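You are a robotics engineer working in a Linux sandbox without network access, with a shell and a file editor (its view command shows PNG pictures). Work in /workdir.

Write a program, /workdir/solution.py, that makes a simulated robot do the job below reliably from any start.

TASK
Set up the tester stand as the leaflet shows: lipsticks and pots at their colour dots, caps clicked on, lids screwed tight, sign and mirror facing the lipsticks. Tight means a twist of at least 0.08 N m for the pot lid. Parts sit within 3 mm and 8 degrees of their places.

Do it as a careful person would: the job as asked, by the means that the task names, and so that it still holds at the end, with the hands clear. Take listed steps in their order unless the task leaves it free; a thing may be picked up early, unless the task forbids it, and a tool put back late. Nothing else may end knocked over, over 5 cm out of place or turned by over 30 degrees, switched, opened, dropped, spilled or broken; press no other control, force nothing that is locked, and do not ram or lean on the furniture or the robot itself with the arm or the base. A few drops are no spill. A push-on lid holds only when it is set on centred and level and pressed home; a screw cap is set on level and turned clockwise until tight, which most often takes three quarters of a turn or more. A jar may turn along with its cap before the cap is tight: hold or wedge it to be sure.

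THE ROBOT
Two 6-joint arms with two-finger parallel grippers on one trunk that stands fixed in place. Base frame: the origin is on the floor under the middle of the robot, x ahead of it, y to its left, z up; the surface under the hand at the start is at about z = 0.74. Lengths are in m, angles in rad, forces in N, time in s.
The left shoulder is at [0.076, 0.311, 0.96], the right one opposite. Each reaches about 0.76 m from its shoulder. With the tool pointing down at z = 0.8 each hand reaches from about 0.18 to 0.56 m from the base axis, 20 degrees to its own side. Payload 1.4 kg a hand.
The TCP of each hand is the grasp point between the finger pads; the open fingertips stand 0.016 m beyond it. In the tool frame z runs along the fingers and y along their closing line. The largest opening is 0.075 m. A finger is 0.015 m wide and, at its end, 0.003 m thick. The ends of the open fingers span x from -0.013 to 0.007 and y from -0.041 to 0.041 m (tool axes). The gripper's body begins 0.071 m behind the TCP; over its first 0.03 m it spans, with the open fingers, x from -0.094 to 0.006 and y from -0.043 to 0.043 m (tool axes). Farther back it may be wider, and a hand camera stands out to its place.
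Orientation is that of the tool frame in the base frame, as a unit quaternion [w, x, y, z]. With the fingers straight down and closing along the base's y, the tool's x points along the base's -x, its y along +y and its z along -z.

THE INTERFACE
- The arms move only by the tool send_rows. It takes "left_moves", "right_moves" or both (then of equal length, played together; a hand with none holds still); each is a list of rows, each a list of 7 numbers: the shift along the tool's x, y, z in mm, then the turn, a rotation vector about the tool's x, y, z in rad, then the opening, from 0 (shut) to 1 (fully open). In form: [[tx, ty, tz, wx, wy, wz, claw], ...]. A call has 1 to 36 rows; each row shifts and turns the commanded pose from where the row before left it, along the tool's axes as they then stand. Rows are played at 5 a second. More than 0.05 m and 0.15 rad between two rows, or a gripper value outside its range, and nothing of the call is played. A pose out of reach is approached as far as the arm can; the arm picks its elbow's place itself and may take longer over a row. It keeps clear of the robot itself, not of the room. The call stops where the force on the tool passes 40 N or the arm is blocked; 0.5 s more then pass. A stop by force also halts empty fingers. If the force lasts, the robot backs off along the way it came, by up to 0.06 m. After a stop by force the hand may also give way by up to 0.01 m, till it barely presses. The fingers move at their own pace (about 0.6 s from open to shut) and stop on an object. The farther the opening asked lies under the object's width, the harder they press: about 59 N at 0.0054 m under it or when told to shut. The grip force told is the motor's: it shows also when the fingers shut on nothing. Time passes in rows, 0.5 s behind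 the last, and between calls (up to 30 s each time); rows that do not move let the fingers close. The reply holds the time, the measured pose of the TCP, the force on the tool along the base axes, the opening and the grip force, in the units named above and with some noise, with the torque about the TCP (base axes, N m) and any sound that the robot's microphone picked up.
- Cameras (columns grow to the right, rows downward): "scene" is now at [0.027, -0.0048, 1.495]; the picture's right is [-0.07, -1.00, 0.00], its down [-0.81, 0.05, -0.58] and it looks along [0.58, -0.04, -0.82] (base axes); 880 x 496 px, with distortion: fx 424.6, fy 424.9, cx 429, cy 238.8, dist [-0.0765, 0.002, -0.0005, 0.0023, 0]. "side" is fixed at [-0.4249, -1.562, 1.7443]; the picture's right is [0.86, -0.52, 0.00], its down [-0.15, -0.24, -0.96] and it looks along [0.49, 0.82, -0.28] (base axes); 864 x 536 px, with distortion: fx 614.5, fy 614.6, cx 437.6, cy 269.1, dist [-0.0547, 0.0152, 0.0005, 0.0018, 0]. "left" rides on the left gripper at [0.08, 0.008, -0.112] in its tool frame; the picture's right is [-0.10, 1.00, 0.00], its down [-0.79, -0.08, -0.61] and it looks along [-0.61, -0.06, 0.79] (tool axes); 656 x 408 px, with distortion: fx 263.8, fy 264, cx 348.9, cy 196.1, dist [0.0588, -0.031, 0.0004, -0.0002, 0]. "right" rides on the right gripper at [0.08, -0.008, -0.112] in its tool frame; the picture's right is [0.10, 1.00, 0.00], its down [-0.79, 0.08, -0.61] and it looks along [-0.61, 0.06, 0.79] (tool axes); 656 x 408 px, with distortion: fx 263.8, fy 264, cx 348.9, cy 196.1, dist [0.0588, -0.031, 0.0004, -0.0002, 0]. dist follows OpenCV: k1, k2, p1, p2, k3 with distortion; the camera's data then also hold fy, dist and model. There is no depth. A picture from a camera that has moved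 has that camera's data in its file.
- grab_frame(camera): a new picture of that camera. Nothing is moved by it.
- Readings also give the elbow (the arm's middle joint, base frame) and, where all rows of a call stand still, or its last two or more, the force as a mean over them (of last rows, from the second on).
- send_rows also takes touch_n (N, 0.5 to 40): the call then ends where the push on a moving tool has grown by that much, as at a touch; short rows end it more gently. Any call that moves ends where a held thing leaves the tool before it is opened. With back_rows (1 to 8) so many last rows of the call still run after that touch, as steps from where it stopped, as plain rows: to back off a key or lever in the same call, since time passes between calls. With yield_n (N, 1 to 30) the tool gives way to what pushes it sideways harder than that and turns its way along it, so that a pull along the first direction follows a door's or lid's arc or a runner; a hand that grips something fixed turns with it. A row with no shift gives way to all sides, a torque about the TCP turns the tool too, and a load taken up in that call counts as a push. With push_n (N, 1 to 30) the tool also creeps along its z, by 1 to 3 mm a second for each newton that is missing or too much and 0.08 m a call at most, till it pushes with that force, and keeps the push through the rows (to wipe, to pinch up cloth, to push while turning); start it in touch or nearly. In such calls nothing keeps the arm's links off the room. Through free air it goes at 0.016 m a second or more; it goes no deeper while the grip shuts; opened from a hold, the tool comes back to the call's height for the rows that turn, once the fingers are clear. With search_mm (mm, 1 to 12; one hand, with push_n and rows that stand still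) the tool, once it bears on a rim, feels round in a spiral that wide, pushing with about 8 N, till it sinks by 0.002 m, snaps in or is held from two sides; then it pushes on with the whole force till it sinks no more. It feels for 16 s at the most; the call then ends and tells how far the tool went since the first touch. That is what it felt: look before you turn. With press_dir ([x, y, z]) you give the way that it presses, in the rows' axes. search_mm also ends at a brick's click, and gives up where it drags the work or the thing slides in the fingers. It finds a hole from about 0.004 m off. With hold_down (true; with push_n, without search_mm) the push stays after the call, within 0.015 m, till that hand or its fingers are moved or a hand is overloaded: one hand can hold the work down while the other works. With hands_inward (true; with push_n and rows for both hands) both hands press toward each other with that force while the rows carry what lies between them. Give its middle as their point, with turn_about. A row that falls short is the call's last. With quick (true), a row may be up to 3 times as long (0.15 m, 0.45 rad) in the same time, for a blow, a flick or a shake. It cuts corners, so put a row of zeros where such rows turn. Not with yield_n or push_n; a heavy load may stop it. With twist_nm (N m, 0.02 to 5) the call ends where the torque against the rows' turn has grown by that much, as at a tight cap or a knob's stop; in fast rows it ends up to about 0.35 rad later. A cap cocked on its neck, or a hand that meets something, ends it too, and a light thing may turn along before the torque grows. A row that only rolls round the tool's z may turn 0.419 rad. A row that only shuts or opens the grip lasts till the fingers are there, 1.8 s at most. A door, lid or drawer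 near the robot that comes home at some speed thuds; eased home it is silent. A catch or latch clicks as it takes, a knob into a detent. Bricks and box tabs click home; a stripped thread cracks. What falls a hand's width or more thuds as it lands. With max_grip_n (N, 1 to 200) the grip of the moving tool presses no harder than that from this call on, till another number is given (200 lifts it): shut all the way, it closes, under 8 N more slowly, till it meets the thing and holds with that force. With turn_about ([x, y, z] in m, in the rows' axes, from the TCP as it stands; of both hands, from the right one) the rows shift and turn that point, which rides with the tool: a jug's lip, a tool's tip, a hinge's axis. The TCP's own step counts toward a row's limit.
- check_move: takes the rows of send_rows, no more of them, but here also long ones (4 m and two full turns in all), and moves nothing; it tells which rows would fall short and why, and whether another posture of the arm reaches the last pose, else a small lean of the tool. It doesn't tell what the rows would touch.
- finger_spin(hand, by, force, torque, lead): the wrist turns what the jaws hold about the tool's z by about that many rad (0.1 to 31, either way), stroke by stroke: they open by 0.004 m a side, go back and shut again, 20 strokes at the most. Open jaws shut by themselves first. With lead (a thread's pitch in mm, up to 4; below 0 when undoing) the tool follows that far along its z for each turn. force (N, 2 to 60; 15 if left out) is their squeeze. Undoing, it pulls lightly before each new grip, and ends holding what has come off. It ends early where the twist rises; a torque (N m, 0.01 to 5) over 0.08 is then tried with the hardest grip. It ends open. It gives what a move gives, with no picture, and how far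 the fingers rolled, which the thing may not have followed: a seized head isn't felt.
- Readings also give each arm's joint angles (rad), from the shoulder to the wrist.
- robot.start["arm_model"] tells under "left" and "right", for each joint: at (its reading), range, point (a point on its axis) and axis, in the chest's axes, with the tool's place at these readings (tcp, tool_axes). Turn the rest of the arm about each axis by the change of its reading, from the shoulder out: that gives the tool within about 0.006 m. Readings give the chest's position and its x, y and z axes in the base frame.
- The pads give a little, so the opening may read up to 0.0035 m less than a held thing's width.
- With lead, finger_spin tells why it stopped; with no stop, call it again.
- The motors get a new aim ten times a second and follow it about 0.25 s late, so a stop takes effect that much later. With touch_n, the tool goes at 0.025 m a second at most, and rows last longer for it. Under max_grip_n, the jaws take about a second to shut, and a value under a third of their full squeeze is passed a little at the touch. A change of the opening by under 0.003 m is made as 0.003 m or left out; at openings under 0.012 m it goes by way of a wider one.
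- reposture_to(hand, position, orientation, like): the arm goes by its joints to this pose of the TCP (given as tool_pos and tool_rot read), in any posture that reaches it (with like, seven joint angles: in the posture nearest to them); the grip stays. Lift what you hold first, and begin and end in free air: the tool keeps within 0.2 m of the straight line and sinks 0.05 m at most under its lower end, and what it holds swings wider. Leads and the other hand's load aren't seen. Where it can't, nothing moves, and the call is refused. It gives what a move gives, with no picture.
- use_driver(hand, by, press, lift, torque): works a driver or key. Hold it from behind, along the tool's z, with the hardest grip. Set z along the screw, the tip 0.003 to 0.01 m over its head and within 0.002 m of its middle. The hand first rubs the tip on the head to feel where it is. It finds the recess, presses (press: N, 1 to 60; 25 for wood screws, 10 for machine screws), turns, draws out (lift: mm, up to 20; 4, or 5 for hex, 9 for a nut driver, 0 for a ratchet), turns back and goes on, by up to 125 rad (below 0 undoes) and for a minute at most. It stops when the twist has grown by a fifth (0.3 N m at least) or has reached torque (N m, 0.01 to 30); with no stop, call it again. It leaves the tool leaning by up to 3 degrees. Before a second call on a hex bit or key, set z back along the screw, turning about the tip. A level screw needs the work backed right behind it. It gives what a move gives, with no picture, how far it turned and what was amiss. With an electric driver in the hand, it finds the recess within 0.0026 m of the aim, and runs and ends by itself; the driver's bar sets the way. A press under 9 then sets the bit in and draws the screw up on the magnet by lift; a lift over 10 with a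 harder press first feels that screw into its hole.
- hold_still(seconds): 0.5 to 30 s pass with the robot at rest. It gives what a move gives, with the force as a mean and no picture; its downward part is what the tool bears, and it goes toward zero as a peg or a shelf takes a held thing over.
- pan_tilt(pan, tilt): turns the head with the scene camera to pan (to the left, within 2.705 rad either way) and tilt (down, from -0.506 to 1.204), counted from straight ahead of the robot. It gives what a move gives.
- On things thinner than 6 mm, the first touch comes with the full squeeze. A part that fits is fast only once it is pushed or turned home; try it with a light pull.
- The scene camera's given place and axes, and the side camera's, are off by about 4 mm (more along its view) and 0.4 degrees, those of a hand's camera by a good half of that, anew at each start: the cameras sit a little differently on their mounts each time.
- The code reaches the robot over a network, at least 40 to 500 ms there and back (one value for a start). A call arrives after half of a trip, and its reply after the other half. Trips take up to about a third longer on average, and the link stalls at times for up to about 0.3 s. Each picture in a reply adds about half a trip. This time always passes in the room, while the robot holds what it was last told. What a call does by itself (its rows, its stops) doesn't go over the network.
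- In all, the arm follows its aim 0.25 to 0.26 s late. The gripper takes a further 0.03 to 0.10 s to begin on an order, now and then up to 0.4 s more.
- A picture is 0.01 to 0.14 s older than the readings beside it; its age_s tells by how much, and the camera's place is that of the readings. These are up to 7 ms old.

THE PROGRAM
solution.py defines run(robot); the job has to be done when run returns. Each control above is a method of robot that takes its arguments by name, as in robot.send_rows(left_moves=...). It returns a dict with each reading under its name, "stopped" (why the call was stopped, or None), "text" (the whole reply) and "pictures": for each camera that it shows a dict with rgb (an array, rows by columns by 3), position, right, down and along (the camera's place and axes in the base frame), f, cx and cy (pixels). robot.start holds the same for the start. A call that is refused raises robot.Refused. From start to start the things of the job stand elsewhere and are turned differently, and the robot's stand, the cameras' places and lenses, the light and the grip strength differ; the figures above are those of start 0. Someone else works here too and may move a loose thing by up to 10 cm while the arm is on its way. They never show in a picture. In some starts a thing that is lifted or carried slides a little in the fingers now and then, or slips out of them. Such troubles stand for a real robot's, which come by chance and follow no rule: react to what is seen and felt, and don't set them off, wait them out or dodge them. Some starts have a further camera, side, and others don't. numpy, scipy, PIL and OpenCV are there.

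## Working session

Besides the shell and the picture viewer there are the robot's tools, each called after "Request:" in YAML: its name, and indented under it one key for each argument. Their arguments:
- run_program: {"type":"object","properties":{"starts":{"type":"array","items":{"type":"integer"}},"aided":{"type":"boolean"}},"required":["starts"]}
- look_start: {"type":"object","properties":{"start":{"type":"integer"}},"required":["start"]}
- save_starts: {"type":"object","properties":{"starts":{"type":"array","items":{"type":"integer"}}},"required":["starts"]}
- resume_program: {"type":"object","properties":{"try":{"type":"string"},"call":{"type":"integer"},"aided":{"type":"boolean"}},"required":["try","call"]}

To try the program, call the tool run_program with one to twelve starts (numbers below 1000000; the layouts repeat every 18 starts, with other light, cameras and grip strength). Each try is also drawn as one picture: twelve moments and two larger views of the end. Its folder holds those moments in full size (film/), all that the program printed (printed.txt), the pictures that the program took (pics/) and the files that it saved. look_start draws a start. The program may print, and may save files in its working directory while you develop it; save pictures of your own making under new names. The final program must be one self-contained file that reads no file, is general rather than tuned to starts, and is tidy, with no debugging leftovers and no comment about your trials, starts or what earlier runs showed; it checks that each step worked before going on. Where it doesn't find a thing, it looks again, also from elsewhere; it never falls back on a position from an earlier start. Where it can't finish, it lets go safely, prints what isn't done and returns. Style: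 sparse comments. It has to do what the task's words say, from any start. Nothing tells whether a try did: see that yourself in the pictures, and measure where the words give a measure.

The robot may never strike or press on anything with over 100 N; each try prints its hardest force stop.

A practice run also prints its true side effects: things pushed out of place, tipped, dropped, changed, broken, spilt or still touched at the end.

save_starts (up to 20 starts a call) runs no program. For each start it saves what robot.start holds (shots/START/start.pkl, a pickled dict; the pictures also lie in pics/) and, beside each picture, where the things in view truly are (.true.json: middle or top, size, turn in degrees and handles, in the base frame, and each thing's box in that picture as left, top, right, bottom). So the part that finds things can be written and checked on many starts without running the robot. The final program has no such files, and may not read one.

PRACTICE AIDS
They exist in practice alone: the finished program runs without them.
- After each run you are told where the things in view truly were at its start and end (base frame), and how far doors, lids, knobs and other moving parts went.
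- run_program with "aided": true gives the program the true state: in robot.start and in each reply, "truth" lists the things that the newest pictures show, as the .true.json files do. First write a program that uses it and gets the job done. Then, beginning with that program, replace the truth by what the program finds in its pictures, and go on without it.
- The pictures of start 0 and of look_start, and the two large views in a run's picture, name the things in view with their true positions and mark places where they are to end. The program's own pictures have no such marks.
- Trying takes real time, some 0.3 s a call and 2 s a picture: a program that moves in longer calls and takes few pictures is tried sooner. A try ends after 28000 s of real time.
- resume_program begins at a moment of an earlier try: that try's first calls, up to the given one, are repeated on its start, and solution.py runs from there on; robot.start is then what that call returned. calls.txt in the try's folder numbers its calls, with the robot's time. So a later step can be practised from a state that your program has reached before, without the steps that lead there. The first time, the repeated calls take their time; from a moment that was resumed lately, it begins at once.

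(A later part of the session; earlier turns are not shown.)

Request:
run_program:
  starts: [90,91,92,93,94,95,96,97,98,99,100,101]

```text
start 90: the program ran to its end; ended at 1988 s after 1001 calls; force stops 0; side effects: none; picture: runs/056_start90/film.png
truly, at the start (base frame, m): tester stand middle [0.519, -0.083, 0.76], turned -86.0 degrees; tester lipstick middle [0.53, 0.165, 0.78], turned -90.0 degrees; tester lipstick middle [0.346, 0.301, 0.774], turned 80.0 degrees; tester lipstick middle [0.47, 0.115, 0.78], turned -90.0 degrees; tester lipstick middle [0.53, 0.215, 0.78], turned -90.0 degrees; tester lipstick middle [0.369, 0.204, 0.774], turned 170.0 degrees; cream pot middle [0.491, -0.428, 0.764], turned 50.0 degrees; cream pot middle [0.461, -0.271, 0.764], turned 135.0 degrees; cream pot middle [0.475, -0.37, 0.764], turned -90.0 degrees; swab cup middle [0.65, -0.292, 0.78], turned -179.0 degrees; tester sign middle [0.655, 0.19, 0.796], turned -90.0 degrees; tester mirror middle [0.655, -0.415, 0.796], turned -90.0 degrees; lipstick cap middle [0.602, 0.295, 0.756], turned 79.0 degrees; lipstick cap middle [0.6, 0.223, 0.756], turned 100.0 degrees; lipstick cap middle [0.568, 0.17, 0.756], turned -78.0 degrees; lipstick cap middle [0.576, 0.113, 0.756], turned -125.0 degrees
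truly, at the end (base frame, m): tester stand middle [0.326, -0.035, 0.76], turned -90.0 degrees; tester lipstick middle [0.278, 0.064, 0.784], turned -160.0 degrees; tester lipstick middle [0.279, 0.015, 0.784], turned 91.0 degrees; tester lipstick middle [0.279, -0.035, 0.784], turned -159.0 degrees; tester lipstick middle [0.279, -0.086, 0.784], turned -159.0 degrees; tester lipstick middle [0.279, -0.136, 0.784], turned 120.0 degrees; cream pot middle [0.334, 0.063, 0.778], turned -2.0 degrees; cream pot middle [0.334, -0.001, 0.778], turned 179.0 degrees; cream pot middle [0.335, -0.065, 0.778], turned -2.0 degrees; swab cup middle [0.335, -0.134, 0.794], turned -128.0 degrees; tester sign middle [0.388, 0.014, 0.81], turned -90.0 degrees; tester mirror middle [0.389, -0.122, 0.81], turned -90.0 degrees; lipstick cap middle [0.279, -0.136, 0.803], turned 69.0 degrees; lipstick cap middle [0.279, -0.086, 0.803], turned -55.0 degrees; lipstick cap middle [0.279, 0.015, 0.803], turned -86.0 degrees; lipstick cap middle [0.279, -0.035, 0.803], turned 88.0 degrees
Setback: the blue pot has slipped from the fingers
Setback: the blue pot has slipped from the fingers
The tester stand is set up.

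start 91: the program ran to its end; ended at 42 s after 32 calls; force stops 0; side effects: none; picture: runs/056_start91/film.png
truly, at the start (base frame, m): tester stand middle [0.528, -0.136, 0.76], turned -165.0 degrees; tester lipstick middle [0.53, 0.165, 0.78], turned -90.0 degrees; tester lipstick middle [0.448, 0.29, 0.78], turned 177.0 degrees; tester lipstick middle [0.47, 0.115, 0.78], turned -90.0 degrees; tester lipstick middle [0.53, 0.24, 0.78], turned 38.0 degrees; tester lipstick middle [0.468, 0.159, 0.78], turned -109.0 degrees; cream pot middle [0.475, -0.44, 0.764], turned -90.0 degrees; cream pot middle [0.466, -0.282, 0.764], turned 0.0 degrees; cream pot middle [0.487, -0.373, 0.764], turned 90.0 degrees; swab cup middle [0.602, -0.315, 0.78], turned 125.0 degrees; tester sign middle [0.655, 0.19, 0.796], turned -90.0 degrees; tester mirror middle [0.655, -0.415, 0.796], turned -90.0 degrees; lipstick cap middle [0.607, 0.277, 0.756], turned 96.0 degrees; lipstick cap middle [0.593, 0.185, 0.756], turned -36.0 degrees; lipstick cap middle [0.576, 0.143, 0.756], turned -42.0 degrees; lipstick cap middle [0.632, 0.029, 0.75], turned 101.0 degrees
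truly, at the end (base frame, m): tester stand middle [0.528, -0.136, 0.76], turned -165.0 degrees; tester lipstick middle [0.53, 0.165, 0.78], turned -90.0 degrees; tester lipstick middle [0.448, 0.29, 0.78], turned 177.0 degrees; tester lipstick middle [0.47, 0.115, 0.78], turned -90.0 degrees; tester lipstick middle [0.53, 0.24, 0.78], turned 38.0 degrees; tester lipstick middle [0.468, 0.159, 0.78], turned -109.0 degrees; cream pot middle [0.475, -0.44, 0.764], turned -90.0 degrees; cream pot middle [0.466, -0.282, 0.764], turned 0.0 degrees; cream pot middle [0.487, -0.373, 0.764], turned 90.0 degrees; swab cup middle [0.602, -0.315, 0.78], turned 125.0 degrees; tester sign middle [0.655, 0.19, 0.796], turned -90.0 degrees; tester mirror middle [0.655, -0.415, 0.796], turned -90.0 degrees; lipstick cap middle [0.607, 0.277, 0.756], turned 96.0 degrees; lipstick cap middle [0.593, 0.185, 0.756], turned -36.0 degrees; lipstick cap middle [0.576, 0.143, 0.756], turned -42.0 degrees; lipstick cap middle [0.632, 0.029, 0.75], turned 101.0 degrees
Had to stop: the stand is not to be seen
Not done: everything

start 92: the program ran to its end; ended at 2334 s after 1130 calls; force stops 0; side effects: none; picture: runs/056_start92/film.png
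truly, at the start (base frame, m): tester stand middle [0.54, -0.09, 0.76], turned -90.0 degrees; tester lipstick middle [0.536, 0.165, 0.78], turned -87.0 degrees; tester lipstick middle [0.395, 0.291, 0.774], turned 166.0 degrees; tester lipstick middle [0.483, 0.083, 0.78], turned -9.0 degrees; tester lipstick middle [0.533, 0.215, 0.78], turned -87.0 degrees; tester lipstick middle [0.382, 0.204, 0.774], turned 51.0 degrees; cream pot middle [0.485, -0.443, 0.764], turned 102.0 degrees; cream pot middle [0.463, -0.269, 0.764], turned -171.0 degrees; cream pot middle [0.472, -0.364, 0.764], turned -88.0 degrees; swab cup middle [0.669, -0.253, 0.78], turned -175.0 degrees; tester sign middle [0.659, 0.197, 0.796], turned -87.0 degrees; tester mirror middle [0.653, -0.403, 0.796], turned -88.0 degrees; lipstick cap middle [0.568, 0.284, 0.756], turned 111.0 degrees; lipstick cap middle [0.593, 0.224, 0.767], turned 3.0 degrees; lipstick cap middle [0.578, 0.164, 0.756], turned 89.0 degrees; lipstick cap middle [0.6, 0.093, 0.756], turned -152.0 degrees
truly, at the end (base frame, m): tester stand middle [0.329, -0.049, 0.76], turned -89.0 degrees; tester lipstick middle [0.28, 0.05, 0.784], turned -76.0 degrees; tester lipstick middle [0.281, 0.0, 0.784], turned 136.0 degrees; tester lipstick middle [0.282, -0.049, 0.784], turned -59.0 degrees; tester lipstick middle [0.283, -0.101, 0.784], turned -155.0 degrees; tester lipstick middle [0.283, -0.15, 0.784], turned -17.0 degrees; cream pot middle [0.335, 0.049, 0.778], turned 180.0 degrees; cream pot middle [0.337, -0.015, 0.778], turned -91.0 degrees; cream pot middle [0.338, -0.079, 0.778], turned -91.0 degrees; swab cup middle [0.34, -0.147, 0.794], turned 161.0 degrees; tester sign middle [0.391, 0.001, 0.81],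 turned -89.0 degrees; tester mirror middle [0.393, -0.135, 0.81], turned -89.0 degrees; lipstick cap middle [0.283, -0.101, 0.803], turned -6.0 degrees; lipstick cap middle [0.28, 0.05, 0.803], turned -83.0 degrees; lipstick cap middle [0.281, 0.0, 0.803], turned 68.0 degrees; lipstick cap middle [0.283, -0.15, 0.803], turned -152.0 degrees
Setback: the swab cup does not go in
Setback: the swab cup does not go in
Setback: the swab cup does not go in
The tester stand is set up.

start 93: the program ran to its end; ended at 1863 s after 1044 calls; force stops 0; side effects: none; picture: runs/056_start93/film.png
truly, at the start (base frame, m): tester stand middle [0.49, -0.04, 0.76], turned -90.0 degrees; tester lipstick middle [0.48, 0.215, 0.78], turned -90.0 degrees; tester lipstick middle [0.428, 0.341, 0.78], turned 149.0 degrees; tester lipstick middle [0.443, 0.187, 0.78], turned 72.0 degrees; tester lipstick middle [0.48, 0.265, 0.78], turned -90.0 degrees; tester lipstick middle [0.389, 0.211, 0.78], turned 142.0 degrees; cream pot middle [0.425, -0.39, 0.764], turned -90.0 degrees; cream pot middle [0.425, -0.25, 0.764], turned -90.0 degrees; cream pot middle [0.425, -0.32, 0.764], turned -90.0 degrees; swab cup middle [0.671, -0.221, 0.757], turned 101.0 degrees; tester sign middle [0.605, 0.24, 0.796], turned -90.0 degrees; tester mirror middle [0.605, -0.365, 0.796], turned -90.0 degrees; lipstick cap middle [0.57, 0.331, 0.756], turned 59.0 degrees; lipstick cap middle [0.54, 0.27, 0.767], turned 0.0 degrees; lipstick cap middle [0.516, 0.23, 0.756], turned -56.0 degrees; lipstick cap middle [0.573, 0.179, 0.756], turned 151.0 degrees
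truly, at the end (base frame, m): tester stand middle [0.334, -0.039, 0.76], turned -89.0 degrees; tester lipstick middle [0.283, 0.06, 0.784], turned -157.0 degrees; tester lipstick middle [0.285, 0.01, 0.784], turned 136.0 degrees; tester lipstick middle [0.286, -0.04, 0.784], turned 64.0 degrees; tester lipstick middle [0.287, -0.091, 0.784], turned -160.0 degrees; tester lipstick middle [0.287, -0.141, 0.784], turned 54.0 degrees; cream pot middle [0.34, 0.059, 0.778], turned -1.0 degrees; cream pot middle [0.341, -0.005, 0.778], turned 89.0 degrees; cream pot middle [0.342, -0.069, 0.778], turned -91.0 degrees; swab cup middle [0.344, -0.137, 0.794], turned -17.0 degrees; tester sign middle [0.395, 0.011, 0.81], turned -89.0 degrees; tester mirror middle [0.397, -0.125, 0.81], turned -89.0 degrees; lipstick cap middle [0.287, -0.141, 0.803], turned 84.0 degrees; lipstick cap middle [0.283, 0.06, 0.803], turned 12.0 degrees; lipstick cap middle [0.286, -0.04, 0.803], turned -49.0 degrees; lipstick cap middle [0.287, -0.091, 0.803], turned -34.0 degrees
Setback: the stand is not where it was
Setback: the yellow pot has slipped from the fingers
Setback: the yellow pot has slipped from the fingers
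The tester stand is set up.

start 94: the program ran to its end; ended at 2018 s after 1014 calls; force stops 0; side effects: none; picture: runs/056_start94/film.png
truly, at the start (base frame, m): tester stand middle [0.537, -0.073, 0.76], turned 168.0 degrees; tester lipstick middle [0.53, 0.165, 0.78], turned -90.0 degrees; tester lipstick middle [0.358, 0.303, 0.774], turned -107.0 degrees; tester lipstick middle [0.47, 0.115, 0.78], turned -90.0 degrees; tester lipstick middle [0.53, 0.215, 0.78], turned -90.0 degrees; tester lipstick middle [0.339, 0.194, 0.774], turned -140.0 degrees; cream pot middle [0.475, -0.44, 0.764], turned -90.0 degrees; cream pot middle [0.498, -0.241, 0.762], turned 130.0 degrees; cream pot middle [0.489, -0.37, 0.764], turned -60.0 degrees; swab cup middle [0.629, -0.29, 0.78], turned -130.0 degrees; tester sign middle [0.655, 0.19, 0.796], turned -90.0 degrees; tester mirror middle [0.655, -0.415, 0.796], turned -90.0 degrees; lipstick cap middle [0.619, 0.291, 0.755], turned -45.0 degrees; lipstick cap middle [0.611, 0.229, 0.756], turned -102.0 degrees; lipstick cap middle [0.568, 0.164, 0.756], turned -75.0 degrees; lipstick cap middle [0.564, 0.13, 0.756], turned 123.0 degrees
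truly, at the end (base frame, m): tester stand middle [0.333, -0.036, 0.76], turned -90.0 degrees; tester lipstick middle [0.285, 0.065, 0.784], turned -160.0 degrees; tester lipstick middle [0.285, 0.015, 0.784], turned -94.0 degrees; tester lipstick middle [0.285, -0.036, 0.784], turned -161.0 degrees; tester lipstick middle [0.285, -0.086, 0.784], turned -159.0 degrees; tester lipstick middle [0.285, -0.137, 0.784], turned 151.0 degrees; cream pot middle [0.341, 0.062, 0.778], turned -92.0 degrees; cream pot middle [0.341, -0.002, 0.778], turned 88.0 degrees; cream pot middle [0.341, -0.066, 0.778], turned -2.0 degrees; swab cup middle [0.341, -0.135, 0.794], turned -79.0 degrees; tester sign middle [0.395, 0.013, 0.81], turned -90.0 degrees; tester mirror middle [0.395, -0.123, 0.81], turned -91.0 degrees; lipstick cap middle [0.285, -0.137, 0.803], turned 61.0 degrees; lipstick cap middle [0.285, 0.015, 0.803], turned -93.0 degrees; lipstick cap middle [0.285, -0.086, 0.803], turned -89.0 degrees; lipstick cap middle [0.285, -0.036, 0.803], turned -50.0 degrees
Setback: the blue pot is not where it was
The tester stand is set up.

start 95: the program ran to its end; ended at 2191 s after 1138 calls; force stops 0; side effects: none; picture: runs/056_start95/film.png
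truly, at the start (base frame, m): tester stand middle [0.54, -0.09, 0.76], turned -90.0 degrees; tester lipstick middle [0.53, 0.165, 0.78], turned -90.0 degrees; tester lipstick middle [0.339, 0.199, 0.774], turned -159.0 degrees; tester lipstick middle [0.464, 0.081, 0.78], turned 149.0 degrees; tester lipstick middle [0.546, 0.236, 0.78], turned 116.0 degrees; tester lipstick middle [0.283, 0.199, 0.774], turned -158.0 degrees; cream pot middle [0.475, -0.44, 0.764], turned -90.0 degrees; cream pot middle [0.475, -0.271, 0.764], turned 57.0 degrees; cream pot middle [0.465, -0.382, 0.764], turned 86.0 degrees; swab cup middle [0.73, -0.338, 0.757], turned 82.0 degrees; tester sign middle [0.655, 0.19, 0.796], turned -90.0 degrees; tester mirror middle [0.655, -0.415, 0.796], turned -90.0 degrees; lipstick cap middle [0.594, 0.29, 0.756], turned 167.0 degrees; lipstick cap middle [0.59, 0.22, 0.767], turned 0.0 degrees; lipstick cap middle [0.609, 0.17, 0.756], turned -156.0 degrees; lipstick cap middle [0.592, 0.097, 0.756], turned 135.0 degrees
truly, at the end (base frame, m): tester stand middle [0.326, -0.049, 0.76], turned -90.0 degrees; tester lipstick middle [0.279, 0.05, 0.784], turned -80.0 degrees; tester lipstick middle [0.278, 0.0, 0.784], turned 131.0 degrees; tester lipstick middle [0.279, -0.049, 0.784], turned 98.0 degrees; tester lipstick middle [0.277, -0.1, 0.784], turned 46.0 degrees; tester lipstick middle [0.278, -0.149, 0.784], turned -165.0 degrees; cream pot middle [0.335, 0.049, 0.778], turned -2.0 degrees; cream pot middle [0.334, -0.015, 0.778], turned 178.0 degrees; cream pot middle [0.334, -0.08, 0.778], turned 88.0 degrees; swab cup middle [0.334, -0.147, 0.794], turned 121.0 degrees; tester sign middle [0.388, -0.001, 0.81], turned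 -91.0 degrees; tester mirror middle [0.388, -0.137, 0.81], turned -90.0 degrees; lipstick cap middle [0.278, 0.0, 0.803], turned 24.0 degrees; lipstick cap middle [0.279, 0.05, 0.803], turned -88.0 degrees; lipstick cap middle [0.277, -0.1, 0.803], turned -30.0 degrees; lipstick cap middle [0.279, -0.049, 0.803], turned -19.0 degrees
Setback: the lid is not where it was
Setback: the grip missed the cap
The tester stand is set up.

start 96: the program ran to its end; ended at 1872 s after 1033 calls; force stops 0; side effects: none; picture: runs/056_start96/film.png
truly, at the start (base frame, m): tester stand middle [0.526, -0.065, 0.76], turned 165.0 degrees; tester lipstick middle [0.53, 0.165, 0.78], turned -90.0 degrees; tester lipstick middle [0.3, 0.301, 0.774], turned -157.0 degrees; tester lipstick middle [0.489, 0.083, 0.78], turned -69.0 degrees; tester lipstick middle [0.537, 0.248, 0.78], turned -138.0 degrees; tester lipstick middle [0.449, 0.229, 0.78], turned 110.0 degrees; cream pot middle [0.475, -0.44, 0.764], turned -90.0 degrees; cream pot middle [0.485, -0.265, 0.764], turned 15.0 degrees; cream pot middle [0.479, -0.333, 0.764], turned 154.0 degrees; swab cup middle [0.629, -0.266, 0.78], turned 87.0 degrees; tester sign middle [0.655, 0.19, 0.796], turned -90.0 degrees; tester mirror middle [0.655, -0.415, 0.796], turned -90.0 degrees; lipstick cap middle [0.572, 0.294, 0.756], turned -79.0 degrees; lipstick cap middle [0.607, 0.224, 0.756], turned -103.0 degrees; lipstick cap middle [0.569, 0.154, 0.756], turned 124.0 degrees; lipstick cap middle [0.613, 0.103, 0.756], turned 96.0 degrees
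truly, at the end (base frame, m): tester stand middle [0.33, -0.047, 0.76], turned -90.0 degrees; tester lipstick middle [0.283, 0.053, 0.784], turned -141.0 degrees; tester lipstick middle [0.283, 0.003, 0.784], turned 173.0 degrees; tester lipstick middle [0.283, -0.046, 0.784], turned -120.0 degrees; tester lipstick middle [0.283, -0.097, 0.784], turned 151.0 degrees; tester lipstick middle [0.283, -0.147, 0.784], turned -57.0 degrees; cream pot middle [0.338, 0.051, 0.778], turned -1.0 degrees; cream pot middle [0.338, -0.013, 0.778], turned -2.0 degrees; cream pot middle [0.338, -0.077, 0.778], turned 178.0 degrees; swab cup middle [0.339, -0.145, 0.794], turned 137.0 degrees; tester sign middle [0.393, 0.002, 0.81], turned -90.0 degrees; tester mirror middle [0.393, -0.133, 0.81], turned -90.0 degrees; lipstick cap middle [0.283, -0.147, 0.803], turned 27.0 degrees; lipstick cap middle [0.283, -0.046, 0.803], turned 92.0 degrees; lipstick cap middle [0.283, 0.003, 0.803], turned -96.0 degrees; lipstick cap middle [0.283, -0.097, 0.803], turned -17.0 degrees
Setback: the green pot is not where it was
The tester stand is set up.

start 97: the program ran to its end; ended at 2067 s after 992 calls; force stops 0; side effects: none; picture: runs/056_start97/film.png
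truly, at the start (base frame, m): tester stand middle [0.54, -0.04, 0.76], turned -90.0 degrees; tester lipstick middle [0.53, 0.215, 0.78], turned -90.0 degrees; tester lipstick middle [0.38, 0.234, 0.774], turned -12.0 degrees; tester lipstick middle [0.459, 0.186, 0.78], turned 45.0 degrees; tester lipstick middle [0.53, 0.265, 0.78], turned -90.0 degrees; tester lipstick middle [0.327, 0.28, 0.774], turned -132.0 degrees; cream pot middle [0.475, -0.39, 0.764], turned -90.0 degrees; cream pot middle [0.475, -0.25, 0.764], turned -90.0 degrees; cream pot middle [0.475, -0.32, 0.764], turned -90.0 degrees; swab cup middle [0.592, -0.233, 0.78], turned -174.0 degrees; tester sign middle [0.655, 0.24, 0.796], turned -90.0 degrees; tester mirror middle [0.655, -0.365, 0.796], turned -90.0 degrees; lipstick cap middle [0.583, 0.313, 0.756], turned 117.0 degrees; lipstick cap middle [0.59, 0.27, 0.767], turned 0.0 degrees; lipstick cap middle [0.566, 0.204, 0.756], turned -69.0 degrees; lipstick cap middle [0.608, 0.13, 0.756], turned -157.0 degrees
truly, at the end (base frame, m): tester stand middle [0.333, -0.047, 0.76], turned -91.0 degrees; tester lipstick middle [0.288, 0.054, 0.784], turned -161.0 degrees; tester lipstick middle [0.286, 0.004, 0.784], turned -84.0 degrees; tester lipstick middle [0.285, -0.045, 0.784], turned -25.0 degrees; tester lipstick middle [0.285, -0.095, 0.784], turned -162.0 degrees; tester lipstick middle [0.283, -0.145, 0.784], turned 174.0 degrees; cream pot middle [0.344, 0.051, 0.778], turned -4.0 degrees; cream pot middle [0.342, -0.013, 0.778], turned -3.0 degrees; cream pot middle [0.341, -0.077, 0.778], turned -94.0 degrees; swab cup middle [0.34, -0.145, 0.794], turned -128.0 degrees; tester sign middle [0.396, -0.001, 0.81],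 turned -91.0 degrees; tester mirror middle [0.393, -0.135, 0.81], turned -92.0 degrees; lipstick cap middle [0.285, -0.045, 0.803], turned -7.0 degrees; lipstick cap middle [0.288, 0.054, 0.803], turned -72.0 degrees; lipstick cap middle [0.285, -0.095, 0.803], turned -168.0 degrees; lipstick cap middle [0.283, -0.145, 0.803], turned -49.0 degrees
The tester stand is set up.

start 98: the program ran to its end; ended at 2929 s after 1550 calls; force stops 0; side effects: none; picture: runs/056_start98/film.png
truly, at the start (base frame, m): tester stand middle [0.53, -0.101, 0.76], turned 89.0 degrees; tester lipstick middle [0.552, 0.155, 0.78], turned -80.0 degrees; tester lipstick middle [0.29, 0.227, 0.774], turned -30.0 degrees; tester lipstick middle [0.498, 0.049, 0.761], turned -124.0 degrees; tester lipstick middle [0.53, 0.215, 0.78], turned -90.0 degrees; tester lipstick middle [0.503, 0.166, 0.78], turned -61.0 degrees; cream pot middle [0.475, -0.44, 0.764], turned -90.0 degrees; cream pot middle [0.474, -0.291, 0.764], turned 33.0 degrees; cream pot middle [0.462, -0.356, 0.764], turned -106.0 degrees; swab cup middle [0.742, -0.342, 0.757], turned 92.0 degrees; tester sign middle [0.655, 0.19, 0.796], turned -90.0 degrees; tester mirror middle [0.655, -0.415, 0.796], turned -90.0 degrees; lipstick cap middle [0.59, 0.27, 0.767], turned 0.0 degrees; lipstick cap middle [0.599, 0.23, 0.756], turned -53.0 degrees; lipstick cap middle [0.59, 0.165, 0.767], turned 0.0 degrees; lipstick cap middle [0.608, 0.059, 0.75], turned -64.0 degrees
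truly, at the end (base frame, m): tester stand middle [0.337, -0.033, 0.76], turned -90.0 degrees; tester lipstick middle [0.29, 0.068, 0.784], turned -152.0 degrees; tester lipstick middle [0.29, 0.017, 0.784], turned -40.0 degrees; tester lipstick middle [0.289, -0.032, 0.784], turned -164.0 degrees; tester lipstick middle [0.288, -0.082, 0.784], turned -159.0 degrees; tester lipstick middle [0.288, -0.133, 0.784], turned -132.0 degrees; cream pot middle [0.345, 0.065, 0.778], turned -92.0 degrees; cream pot middle [0.345, 0.001, 0.778], turned 87.0 degrees; cream pot middle [0.345, -0.063, 0.778], turned -93.0 degrees; swab cup middle [0.345, -0.131, 0.794], turned 112.0 degrees; tester sign middle [0.399, 0.016, 0.81], turned -90.0 degrees; tester mirror middle [0.398, -0.119, 0.81], turned -91.0 degrees; lipstick cap middle [0.29, 0.017, 0.803], turned -70.0 degrees; lipstick cap middle [0.288, -0.082, 0.803], turned -25.0 degrees; lipstick cap middle [0.289, -0.032, 0.803], turned -68.0 degrees; lipstick cap middle [0.288, -0.133, 0.803], turned -63.0 degrees
Setback: the blue pot has slipped from the fingers
Setback: the blue pot has slipped from the fingers
Setback: the green pot has slipped from the fingers
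Setback: the green pot has slipped from the fingers
Setback: no swab cup is in sight and in reach
Setback: no swab cup is in sight and in reach
Setback: the grip missed the pink lipstick
Setback: the grip missed the pink lipstick
Setback: the grip missed the pink lipstick
Setback: the grip missed the pink lipstick
Setback: the grip missed the pink lipstick
Setback: the grip missed the pink lipstick
The tester stand is set up.

start 99: the program ran to its end; ended at 2667 s after 1259 calls; force stops 0; side effects: none; picture: runs/056_start99/film.png
truly, at the start (base frame, m): tester stand middle [0.54, -0.09, 0.76], turned -90.0 degrees; tester lipstick middle [0.537, 0.171, 0.78], turned -91.0 degrees; tester lipstick middle [0.335, 0.211, 0.774], turned 13.0 degrees; tester lipstick middle [0.476, 0.122, 0.78], turned -91.0 degrees; tester lipstick middle [0.538, 0.221, 0.78], turned -91.0 degrees; tester lipstick middle [0.392, 0.192, 0.774], turned -69.0 degrees; cream pot middle [0.475, -0.44, 0.764], turned -90.0 degrees; cream pot middle [0.492, -0.269, 0.764], turned 87.0 degrees; cream pot middle [0.473, -0.36, 0.764], turned -166.0 degrees; swab cup middle [0.702, -0.467, 0.774], turned 42.0 degrees; tester sign middle [0.663, 0.193, 0.796], turned -91.0 degrees; tester mirror middle [0.655, -0.415, 0.796], turned -90.0 degrees; lipstick cap middle [0.624, 0.284, 0.756], turned 94.0 degrees; lipstick cap middle [0.582, 0.219, 0.756], turned 96.0 degrees; lipstick cap middle [0.597, 0.169, 0.767], turned -1.0 degrees; lipstick cap middle [0.596, 0.114, 0.767], turned -1.0 degrees
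truly, at the end (base frame, m): tester stand middle [0.329, -0.04, 0.76], turned -90.0 degrees; tester lipstick middle [0.281, 0.06, 0.784], turned -164.0 degrees; tester lipstick middle [0.281, 0.01, 0.784], turned -59.0 degrees; tester lipstick middle [0.28, -0.04, 0.784], turned -141.0 degrees; tester lipstick middle [0.282, -0.09, 0.784], turned -161.0 degrees; tester lipstick middle [0.282, -0.14, 0.784], turned -159.0 degrees; cream pot middle [0.337, 0.058, 0.778], turned -92.0 degrees; cream pot middle [0.337, -0.006, 0.778], turned 88.0 degrees; cream pot middle [0.337, -0.07, 0.778], turned 178.0 degrees; swab cup middle [0.338, -0.138, 0.794], turned 24.0 degrees; tester sign middle [0.391, 0.009, 0.81], turned -90.0 degrees; tester mirror middle [0.391, -0.127, 0.81], turned -90.0 degrees; lipstick cap middle [0.282, -0.09, 0.803], turned 22.0 degrees; lipstick cap middle [0.281, 0.01, 0.803], turned -178.0 degrees; lipstick cap middle [0.281, 0.06, 0.803], turned -72.0 degrees; lipstick cap middle [0.28, -0.04, 0.803], turned 153.0 degrees
Setback: no swab cup is in sight and in reach
Setback: no swab cup is in sight and in reach
Setback: the cap has slipped from the fingers
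Setback: the cap has slipped from the fingers
The tester stand is set up.

start 100: the program ran to its end; ended at 2049 s after 1051 calls; force stops 0; side effects: none; picture: runs/056_start100/film.png
truly, at the start (base frame, m): tester stand middle [0.54, -0.09, 0.76], turned -90.0 degrees; tester lipstick middle [0.53, 0.165, 0.78], turned -90.0 degrees; tester lipstick middle [0.293, 0.255, 0.774], turned -30.0 degrees; tester lipstick middle [0.456, 0.134, 0.78], turned 25.0 degrees; tester lipstick middle [0.53, 0.215, 0.78], turned -90.0 degrees; tester lipstick middle [0.47, 0.19, 0.78], turned -90.0 degrees; cream pot middle [0.465, -0.441, 0.764], turned -90.0 degrees; cream pot middle [0.473, -0.305, 0.764], turned -60.0 degrees; cream pot middle [0.465, -0.371, 0.764], turned -90.0 degrees; swab cup middle [0.644, -0.326, 0.78], turned -156.0 degrees; tester sign middle [0.655, 0.19, 0.796], turned -90.0 degrees; tester mirror middle [0.645, -0.416, 0.796], turned -90.0 degrees; lipstick cap middle [0.574, 0.275, 0.756], turned -52.0 degrees; lipstick cap middle [0.574, 0.209, 0.756], turned -159.0 degrees; lipstick cap middle [0.564, 0.16, 0.756], turned 120.0 degrees; lipstick cap middle [0.619, 0.074, 0.754], turned -35.0 degrees
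truly, at the end (base frame, m): tester stand middle [0.33, -0.052, 0.76], turned -89.0 degrees; tester lipstick middle [0.281, 0.048, 0.784], turned -141.0 degrees; tester lipstick middle [0.281, -0.003, 0.784], turned -59.0 degrees; tester lipstick middle [0.282, -0.052, 0.784], turned -45.0 degrees; tester lipstick middle [0.283, -0.102, 0.784], turned -160.0 degrees; tester lipstick middle [0.284, -0.153, 0.784], turned 121.0 degrees; cream pot middle [0.336, 0.046, 0.778], turned -1.0 degrees; cream pot middle [0.337, -0.018, 0.778], turned -91.0 degrees; cream pot middle [0.338, -0.081, 0.778], turned -91.0 degrees; swab cup middle [0.34, -0.149, 0.794], turned -105.0 degrees; tester sign middle [0.391, -0.002, 0.81], turned -89.0 degrees; tester mirror middle [0.393, -0.138, 0.81], turned -90.0 degrees; lipstick cap middle [0.283, -0.102, 0.803], turned 65.0 degrees; lipstick cap middle [0.281, -0.003, 0.803], turned 91.0 degrees; lipstick cap middle [0.282, -0.052, 0.803], turned 52.0 degrees; lipstick cap middle [0.284, -0.153, 0.803], turned 121.0 degrees
The tester stand is set up.

start 101: the program ran to its end; ended at 2274 s after 1067 calls; force stops 0; side effects: none; picture: runs/056_start101/film.png
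truly, at the start (base frame, m): tester stand middle [0.49, 0.01, 0.76], turned -90.0 degrees; tester lipstick middle [0.48, 0.265, 0.78], turned -90.0 degrees; tester lipstick middle [0.341, 0.36, 0.749], turned -86.0 degrees; tester lipstick middle [0.442, 0.222, 0.78], turned 56.0 degrees; tester lipstick middle [0.48, 0.315, 0.78], turned -90.0 degrees; tester lipstick middle [0.243, 0.267, 0.774], turned -79.0 degrees; cream pot middle [0.429, -0.36, 0.764], turned 154.0 degrees; cream pot middle [0.444, -0.185, 0.764], turned -140.0 degrees; cream pot middle [0.425, -0.27, 0.764], turned -90.0 degrees; swab cup middle [0.69, -0.353, 0.757], turned -88.0 degrees; tester sign middle [0.605, 0.29, 0.796], turned -90.0 degrees; tester mirror middle [0.605, -0.315, 0.796], turned -90.0 degrees; lipstick cap middle [0.54, 0.37, 0.767], turned 0.0 degrees; lipstick cap middle [0.54, 0.32, 0.767], turned 0.0 degrees; lipstick cap middle [0.54, 0.265, 0.767], turned 0.0 degrees; lipstick cap middle [0.573, 0.222, 0.756], turned -140.0 degrees
truly, at the end (base frame, m): tester stand middle [0.314, 0.0, 0.76], turned -88.0 degrees; tester lipstick middle [0.264, 0.099, 0.784], turned -177.0 degrees; tester lipstick middle [0.265, 0.049, 0.784], turned -30.0 degrees; tester lipstick middle [0.267, -0.001, 0.784], turned -11.0 degrees; tester lipstick middle [0.269, -0.051, 0.784], turned -178.0 degrees; tester lipstick middle [0.27, -0.102, 0.784], turned -87.0 degrees; cream pot middle [0.319, 0.098, 0.778], turned 90.0 degrees; cream pot middle [0.321, 0.034, 0.778], turned -90.0 degrees; cream pot middle [0.323, -0.03, 0.778], turned 0.0 degrees; swab cup middle [0.325, -0.097, 0.794], turned -52.0 degrees; tester sign middle [0.375, 0.051, 0.81], turned -88.0 degrees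; tester mirror middle [0.379, -0.085, 0.81], turned -88.0 degrees; lipstick cap middle [0.267, -0.001, 0.803], turned -67.0 degrees; lipstick cap middle [0.264, 0.099, 0.803], turned -168.0 degrees; lipstick cap middle [0.265, 0.049, 0.803], turned 12.0 degrees; lipstick cap middle [0.27, -0.102, 0.803], turned -50.0 degrees
The tester stand is set up.
```

```bash
cd /workdir && cat runs/056_start91/dbg.txt | head -60; ls runs/056_start91/pics; cat src/d_stand.py
```

```text
Had to stop: the stand is not to be seen
Not done: everything
cpu 11 calls 33
000_left.json
000_left.png
000_right.json
000_right.png
000_scene.json
000_scene.png
000_side.json
000_side.png
007_scene.json
007_scene.png
009_scene.json
009_scene.png
011_scene.json
011_scene.png
018_scene.json
018_scene.png
020_scene.json
020_scene.png
022_scene.json
022_scene.png
029_scene.json
029_scene.png
031_scene.json
031_scene.png
033_scene.json
033_scene.png
# ---------------------------------------------------------------- the stand, in mm of its own frame

HOLES, HOLE_Y, STEP_TOP = (-100, -50, 0, 50, 100), -46, 26.4
POCKETS, RING, POCKET_Y, DECK, POCKET_TOP = (-98, -34, 30), 98, 10, 20, 34
RAILS, SLOT_Y, RAIL_TOP = ((-128.1, 32.2), (41, 131)), 63.4, 40


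def stand_model():
    edges = [box_edge(-135, 135, -68.1, -24.2, STEP_TOP, -1, 30, 8),
             round_edge((RING, POCKET_Y, POCKET_TOP), 17.4, 1, 24),
             round_edge((RING, POCKET_Y, POCKET_TOP), 21.4, -1, 24)]
    boxes = [((-135, -68.1, 0), (135, -24.2, STEP_TOP)), ((-140, -75, 0), (140, 75, 6)),
             ((-135, -24, 0), (135, 55, DECK))]
    for x in HOLES:
        edges += [round_edge((x, HOLE_Y, STEP_TOP), 10, 1, 20), round_edge((x, -61.9, STEP_TOP), 4.7, 1, 10)]
    for x in POCKETS:
        edges.append(round_edge((x, POCKET_Y, DECK + 0.3), 4.6, 1, 10))
        for half, bright in ((18.8, 1), (23.1, -1)):
            edges.append(box_edge(x - half, x + half, POCKET_Y - half, POCKET_Y + half, POCKET_TOP, bright, 7, 7))
        for u, v in ((-21, 0), (21, 0), (0, -21), (0, 21)):
            a, b = (2.1, 23.1) if u else (23.1, 2.1)
            boxes.append(((x + u - a, POCKET_Y + v - b, 0), (x + u + a, POCKET_Y + v + b, POCKET_TOP)))
    for x0, x1 in RAILS:
        count = int((x1 - x0) / 8)
        edges += [box_edge(x0, x1, 55.5, 72.9, RAIL_TOP, -1, count, 4),
                  box_edge(x0 + 4.1, x1 - 4.1, 60.9, 65.8, RAIL_TOP, 1, count, 2)]
        boxes.append(((x0, 55.5, 0), (x1, 72.9, RAIL_TOP)))
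    return np.vstack(edges), np.array(boxes) * MM


STAND_EDGES, STAND_BOXES = stand_model()
STAND_OUTLINE = np.array([((-140, -75, 0), (140, 75, 7)), ((-135, -68, 0), (135, 55, STEP_TOP)),
                          ((-121, -13, 0), (120, 33, POCKET_TOP)), ((-128, 55, 0), (131, 73, RAIL_TOP))]) * MM


def fit_fingers(view):
    """The tool's pose as its fingers show it, with the information matrix and the share of edges that match."""
    inner = np.array([[4, 0, 16], [-4.9, 0, 16], [-12.2, 0, 8], [-18.7, 0, 0], [-24.9, 0, -10], [-32.5, 0, -22]])
    outer = np.array([[6, 2.9, 15], [6.6, 4.3, 5], [7.1, 5.6, -5], [7.6, 7.3, -15], [8.1, 11, -25]])
    tip = np.array([[6, 0.5, 16], [6, 1.3, 16]])
    edges = []
    for side in (-1, 1):
        for line, bright in ((inner, -side * EY), (outer, side * EY), (tip, EZ)):
            line = (line + (view.width / MM / 2 + 0.4) * EY) * (1, side, 1)
            edges += [straight_edge(a, b, bright, 4) for a, b in zip(line, line[1:])]
    edges = np.vstack(edges)
    view.free[:] = 1
    T, shift = slide_edges(view, edges, [shifted(view.tool, view.T[:3, 2] * d) for d in np.arange(-9, 10, 3) * MM], 20)
    T = shifted(T, view.T[:3, :2] @ (shift / view.f * 0.145))
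    return fit_edges([(view, edges)], T, view.tool, firmness([0.004] * 3 + [0.006] * 3), (4, 3, 2, 1.5, 1.5))


def stand_edges_in(view, T):
    points = STAND_EDGES[:, :3]
    return STAND_EDGES[view.sees(apply(T, points)) & ~behind_boxes(points, apply(inv(T), view.T[:3, 3]), STAND_BOXES)]


def fit_stand(view, prior, sigma, slide=0):
    """The stand's pose near the prior, its information matrix, and the share of its edges that match."""
    T, reaches = prior, (3, 2, 1.5, 1.5)
    if slide:
        along, eye = view.T[:3, 2], view.T[:3, 3]
        turns = np.radians(np.arange(-2, 2.1, 2) if slide < 25 else np.arange(-8, 8.1, 2))
        poses = [frame(eye + along * depth, rot(along * turn)) @ frame(-eye) @ prior
                 for turn in turns for depth in ((0,) if slide < 25 else (-0.012, 0, 0.012))]
        edges = STAND_EDGES[~behind_boxes(STAND_EDGES[:, :3], apply(inv(T), eye), STAND_BOXES)]
        T, shift = slide_edges(view, edges[::2], poses, slide)
        points = apply(T, edges[::25, :3])
        goal = view.project(points) + shift
        swing = gauss_newton(lambda w: (view.project((points - eye) @ rot(w).T + eye) - goal).ravel(), np.zeros(3), 2)[0]
        T, reaches = frame(eye, rot(swing)) @ frame(-eye) @ T, (6, 5, 4, 3) + reaches
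    edges = stand_edges_in(view, T)
    if len(edges) < 40:
        return prior, np.zeros((6, 6)), 0.0
    return fit_edges([(view, edges)], T, prior, firmness(sigma), reaches)


def flattened(T):
    return upright(T[0, 3], T[1, 3], TABLE, heading(T[:3, 0]))


class Floor:
    """A grid over the table on which pictures are laid flat."""

    def __init__(self, cell, x=(0.16, 0.82), y=(-0.66, 0.58)):
        self.cell = cell
        self.xy = np.dstack(np.meshgrid(np.arange(*x, cell), np.arange(*y, cell), indexing="ij"))

    def pixels(self, view, z):
        return view.project(np.dstack([self.xy, np.full(self.xy.shape[:2], z)]))

    def best(self, image, shape, radius, yaws, allowed):
        """Score, x, y and yaw of the best match for each yaw; shape gives the template from its own x and y."""
        grid = np.arange(-int(radius / self.cell), int(radius / self.cell) + 1) * self.cell
        x, y = np.meshgrid(grid, grid, indexing="ij")
        for yaw in yaws:
            kernel = shape(np.cos(yaw) * x + np.sin(yaw) * y, np.cos(yaw) * y - np.sin(yaw) * x)
            score = cv2.filter2D(image, -1, np.float32(kernel)) * allowed
            at = np.unravel_index(score.argmax(), score.shape)
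            yield score[at], *self.xy[at], yaw


def framed(half_x, half_y, rim):
    """Template of a rectangle against its surroundings."""
    def shape(x, y):
        out = np.maximum(np.abs(x) - half_x, np.abs(y) - half_y)
        inside, outside = out < 0, (out > 0) & (out < rim)
        return inside / inside.sum() - outside / outside.sum()
    return shape


def find_stand(view, former):
    """The stand's pose, where the table is whitest or else at its former pose."""
    floor = Floor(4 * MM)
    red, _, blue = cv2.split(sample(view.rgb.astype(np.float32), floor.pixels(view, TABLE + 0.025)))
    white = np.clip((blue / (red + 1) - 0.78) / 0.12, 0, 1) * np.clip((blue - 108) / 20, 0, 1)
    yaws, allowed = np.radians(np.arange(0, 180, 3)), (floor.xy[..., 0] < 0.68) & (np.abs(floor.xy[..., 1]) < 0.42)
    guesses = sorted(floor.best(white, framed(0.136, 0.072, 0.014), 0.18, yaws, allowed))
    for guess in [upright(x, y, TABLE, yaw) for _, x, y, yaw in guesses[:-13:-3]] + former:
        fits = [fit_stand(view, guess @ upright(0, 0, 0, turn), (0.03, 0.03, 0.005, 0.007, 0.007, 0.2), 8) for turn in (0, np.pi)]
        T, _, share = max(fits, key=lambda fit: fit[2])
        if share > 0.5:
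            return T
    return None


def calibrate(arm, sightings, stands):
    """Fits the arm's model to sightings of the stand, and of the fingers (those without a stand)."""
    n, trust = len(arm.x), np.ones(len(sightings))

    def residual(y):
        arm.tune(y[:n])
        slack = y[n:].reshape(-1, 3)
        rows = [(arm.x - CALIBRATION_MEAN) / CALIBRATION_SIGMA, (slack / (0.0015, 0.0015, 0.004)).ravel()]
        for weight, (k, q, drag, seen, root) in zip(trust, sightings):
            target = inv(arm.mount)
            if k is not None:
                target = target @ inv(arm.model(q, drag)) @ stands[k] @ upright(*slack[k, :2], 0, slack[k, 2])
            rows.append(weight * root @ untwist(inv(seen) @ target))
        return np.concatenate(rows)

    y = np.r_[arm.x, np.zeros(3 * len(stands))]
    for step in range(5):
        y = gauss_newton(residual, y, 1)[0]
        misfit = norm(residual(y)[len(y):].reshape(-1, 6)) / trust
        if step:
            if misfit.max() < 7:
                break
            trust = 1 / (1 + (misfit / 7) ** 4) ** 0.5


def sighting(k, view, T, H, noise):
    covariance = np.linalg.inv(H / 0.25 + np.eye(6)) + np.diag(np.square(noise))
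    return k, view.q, view.drag, inv(view.T) @ T, np.linalg.cholesky(np.linalg.inv(covariance)).T
```

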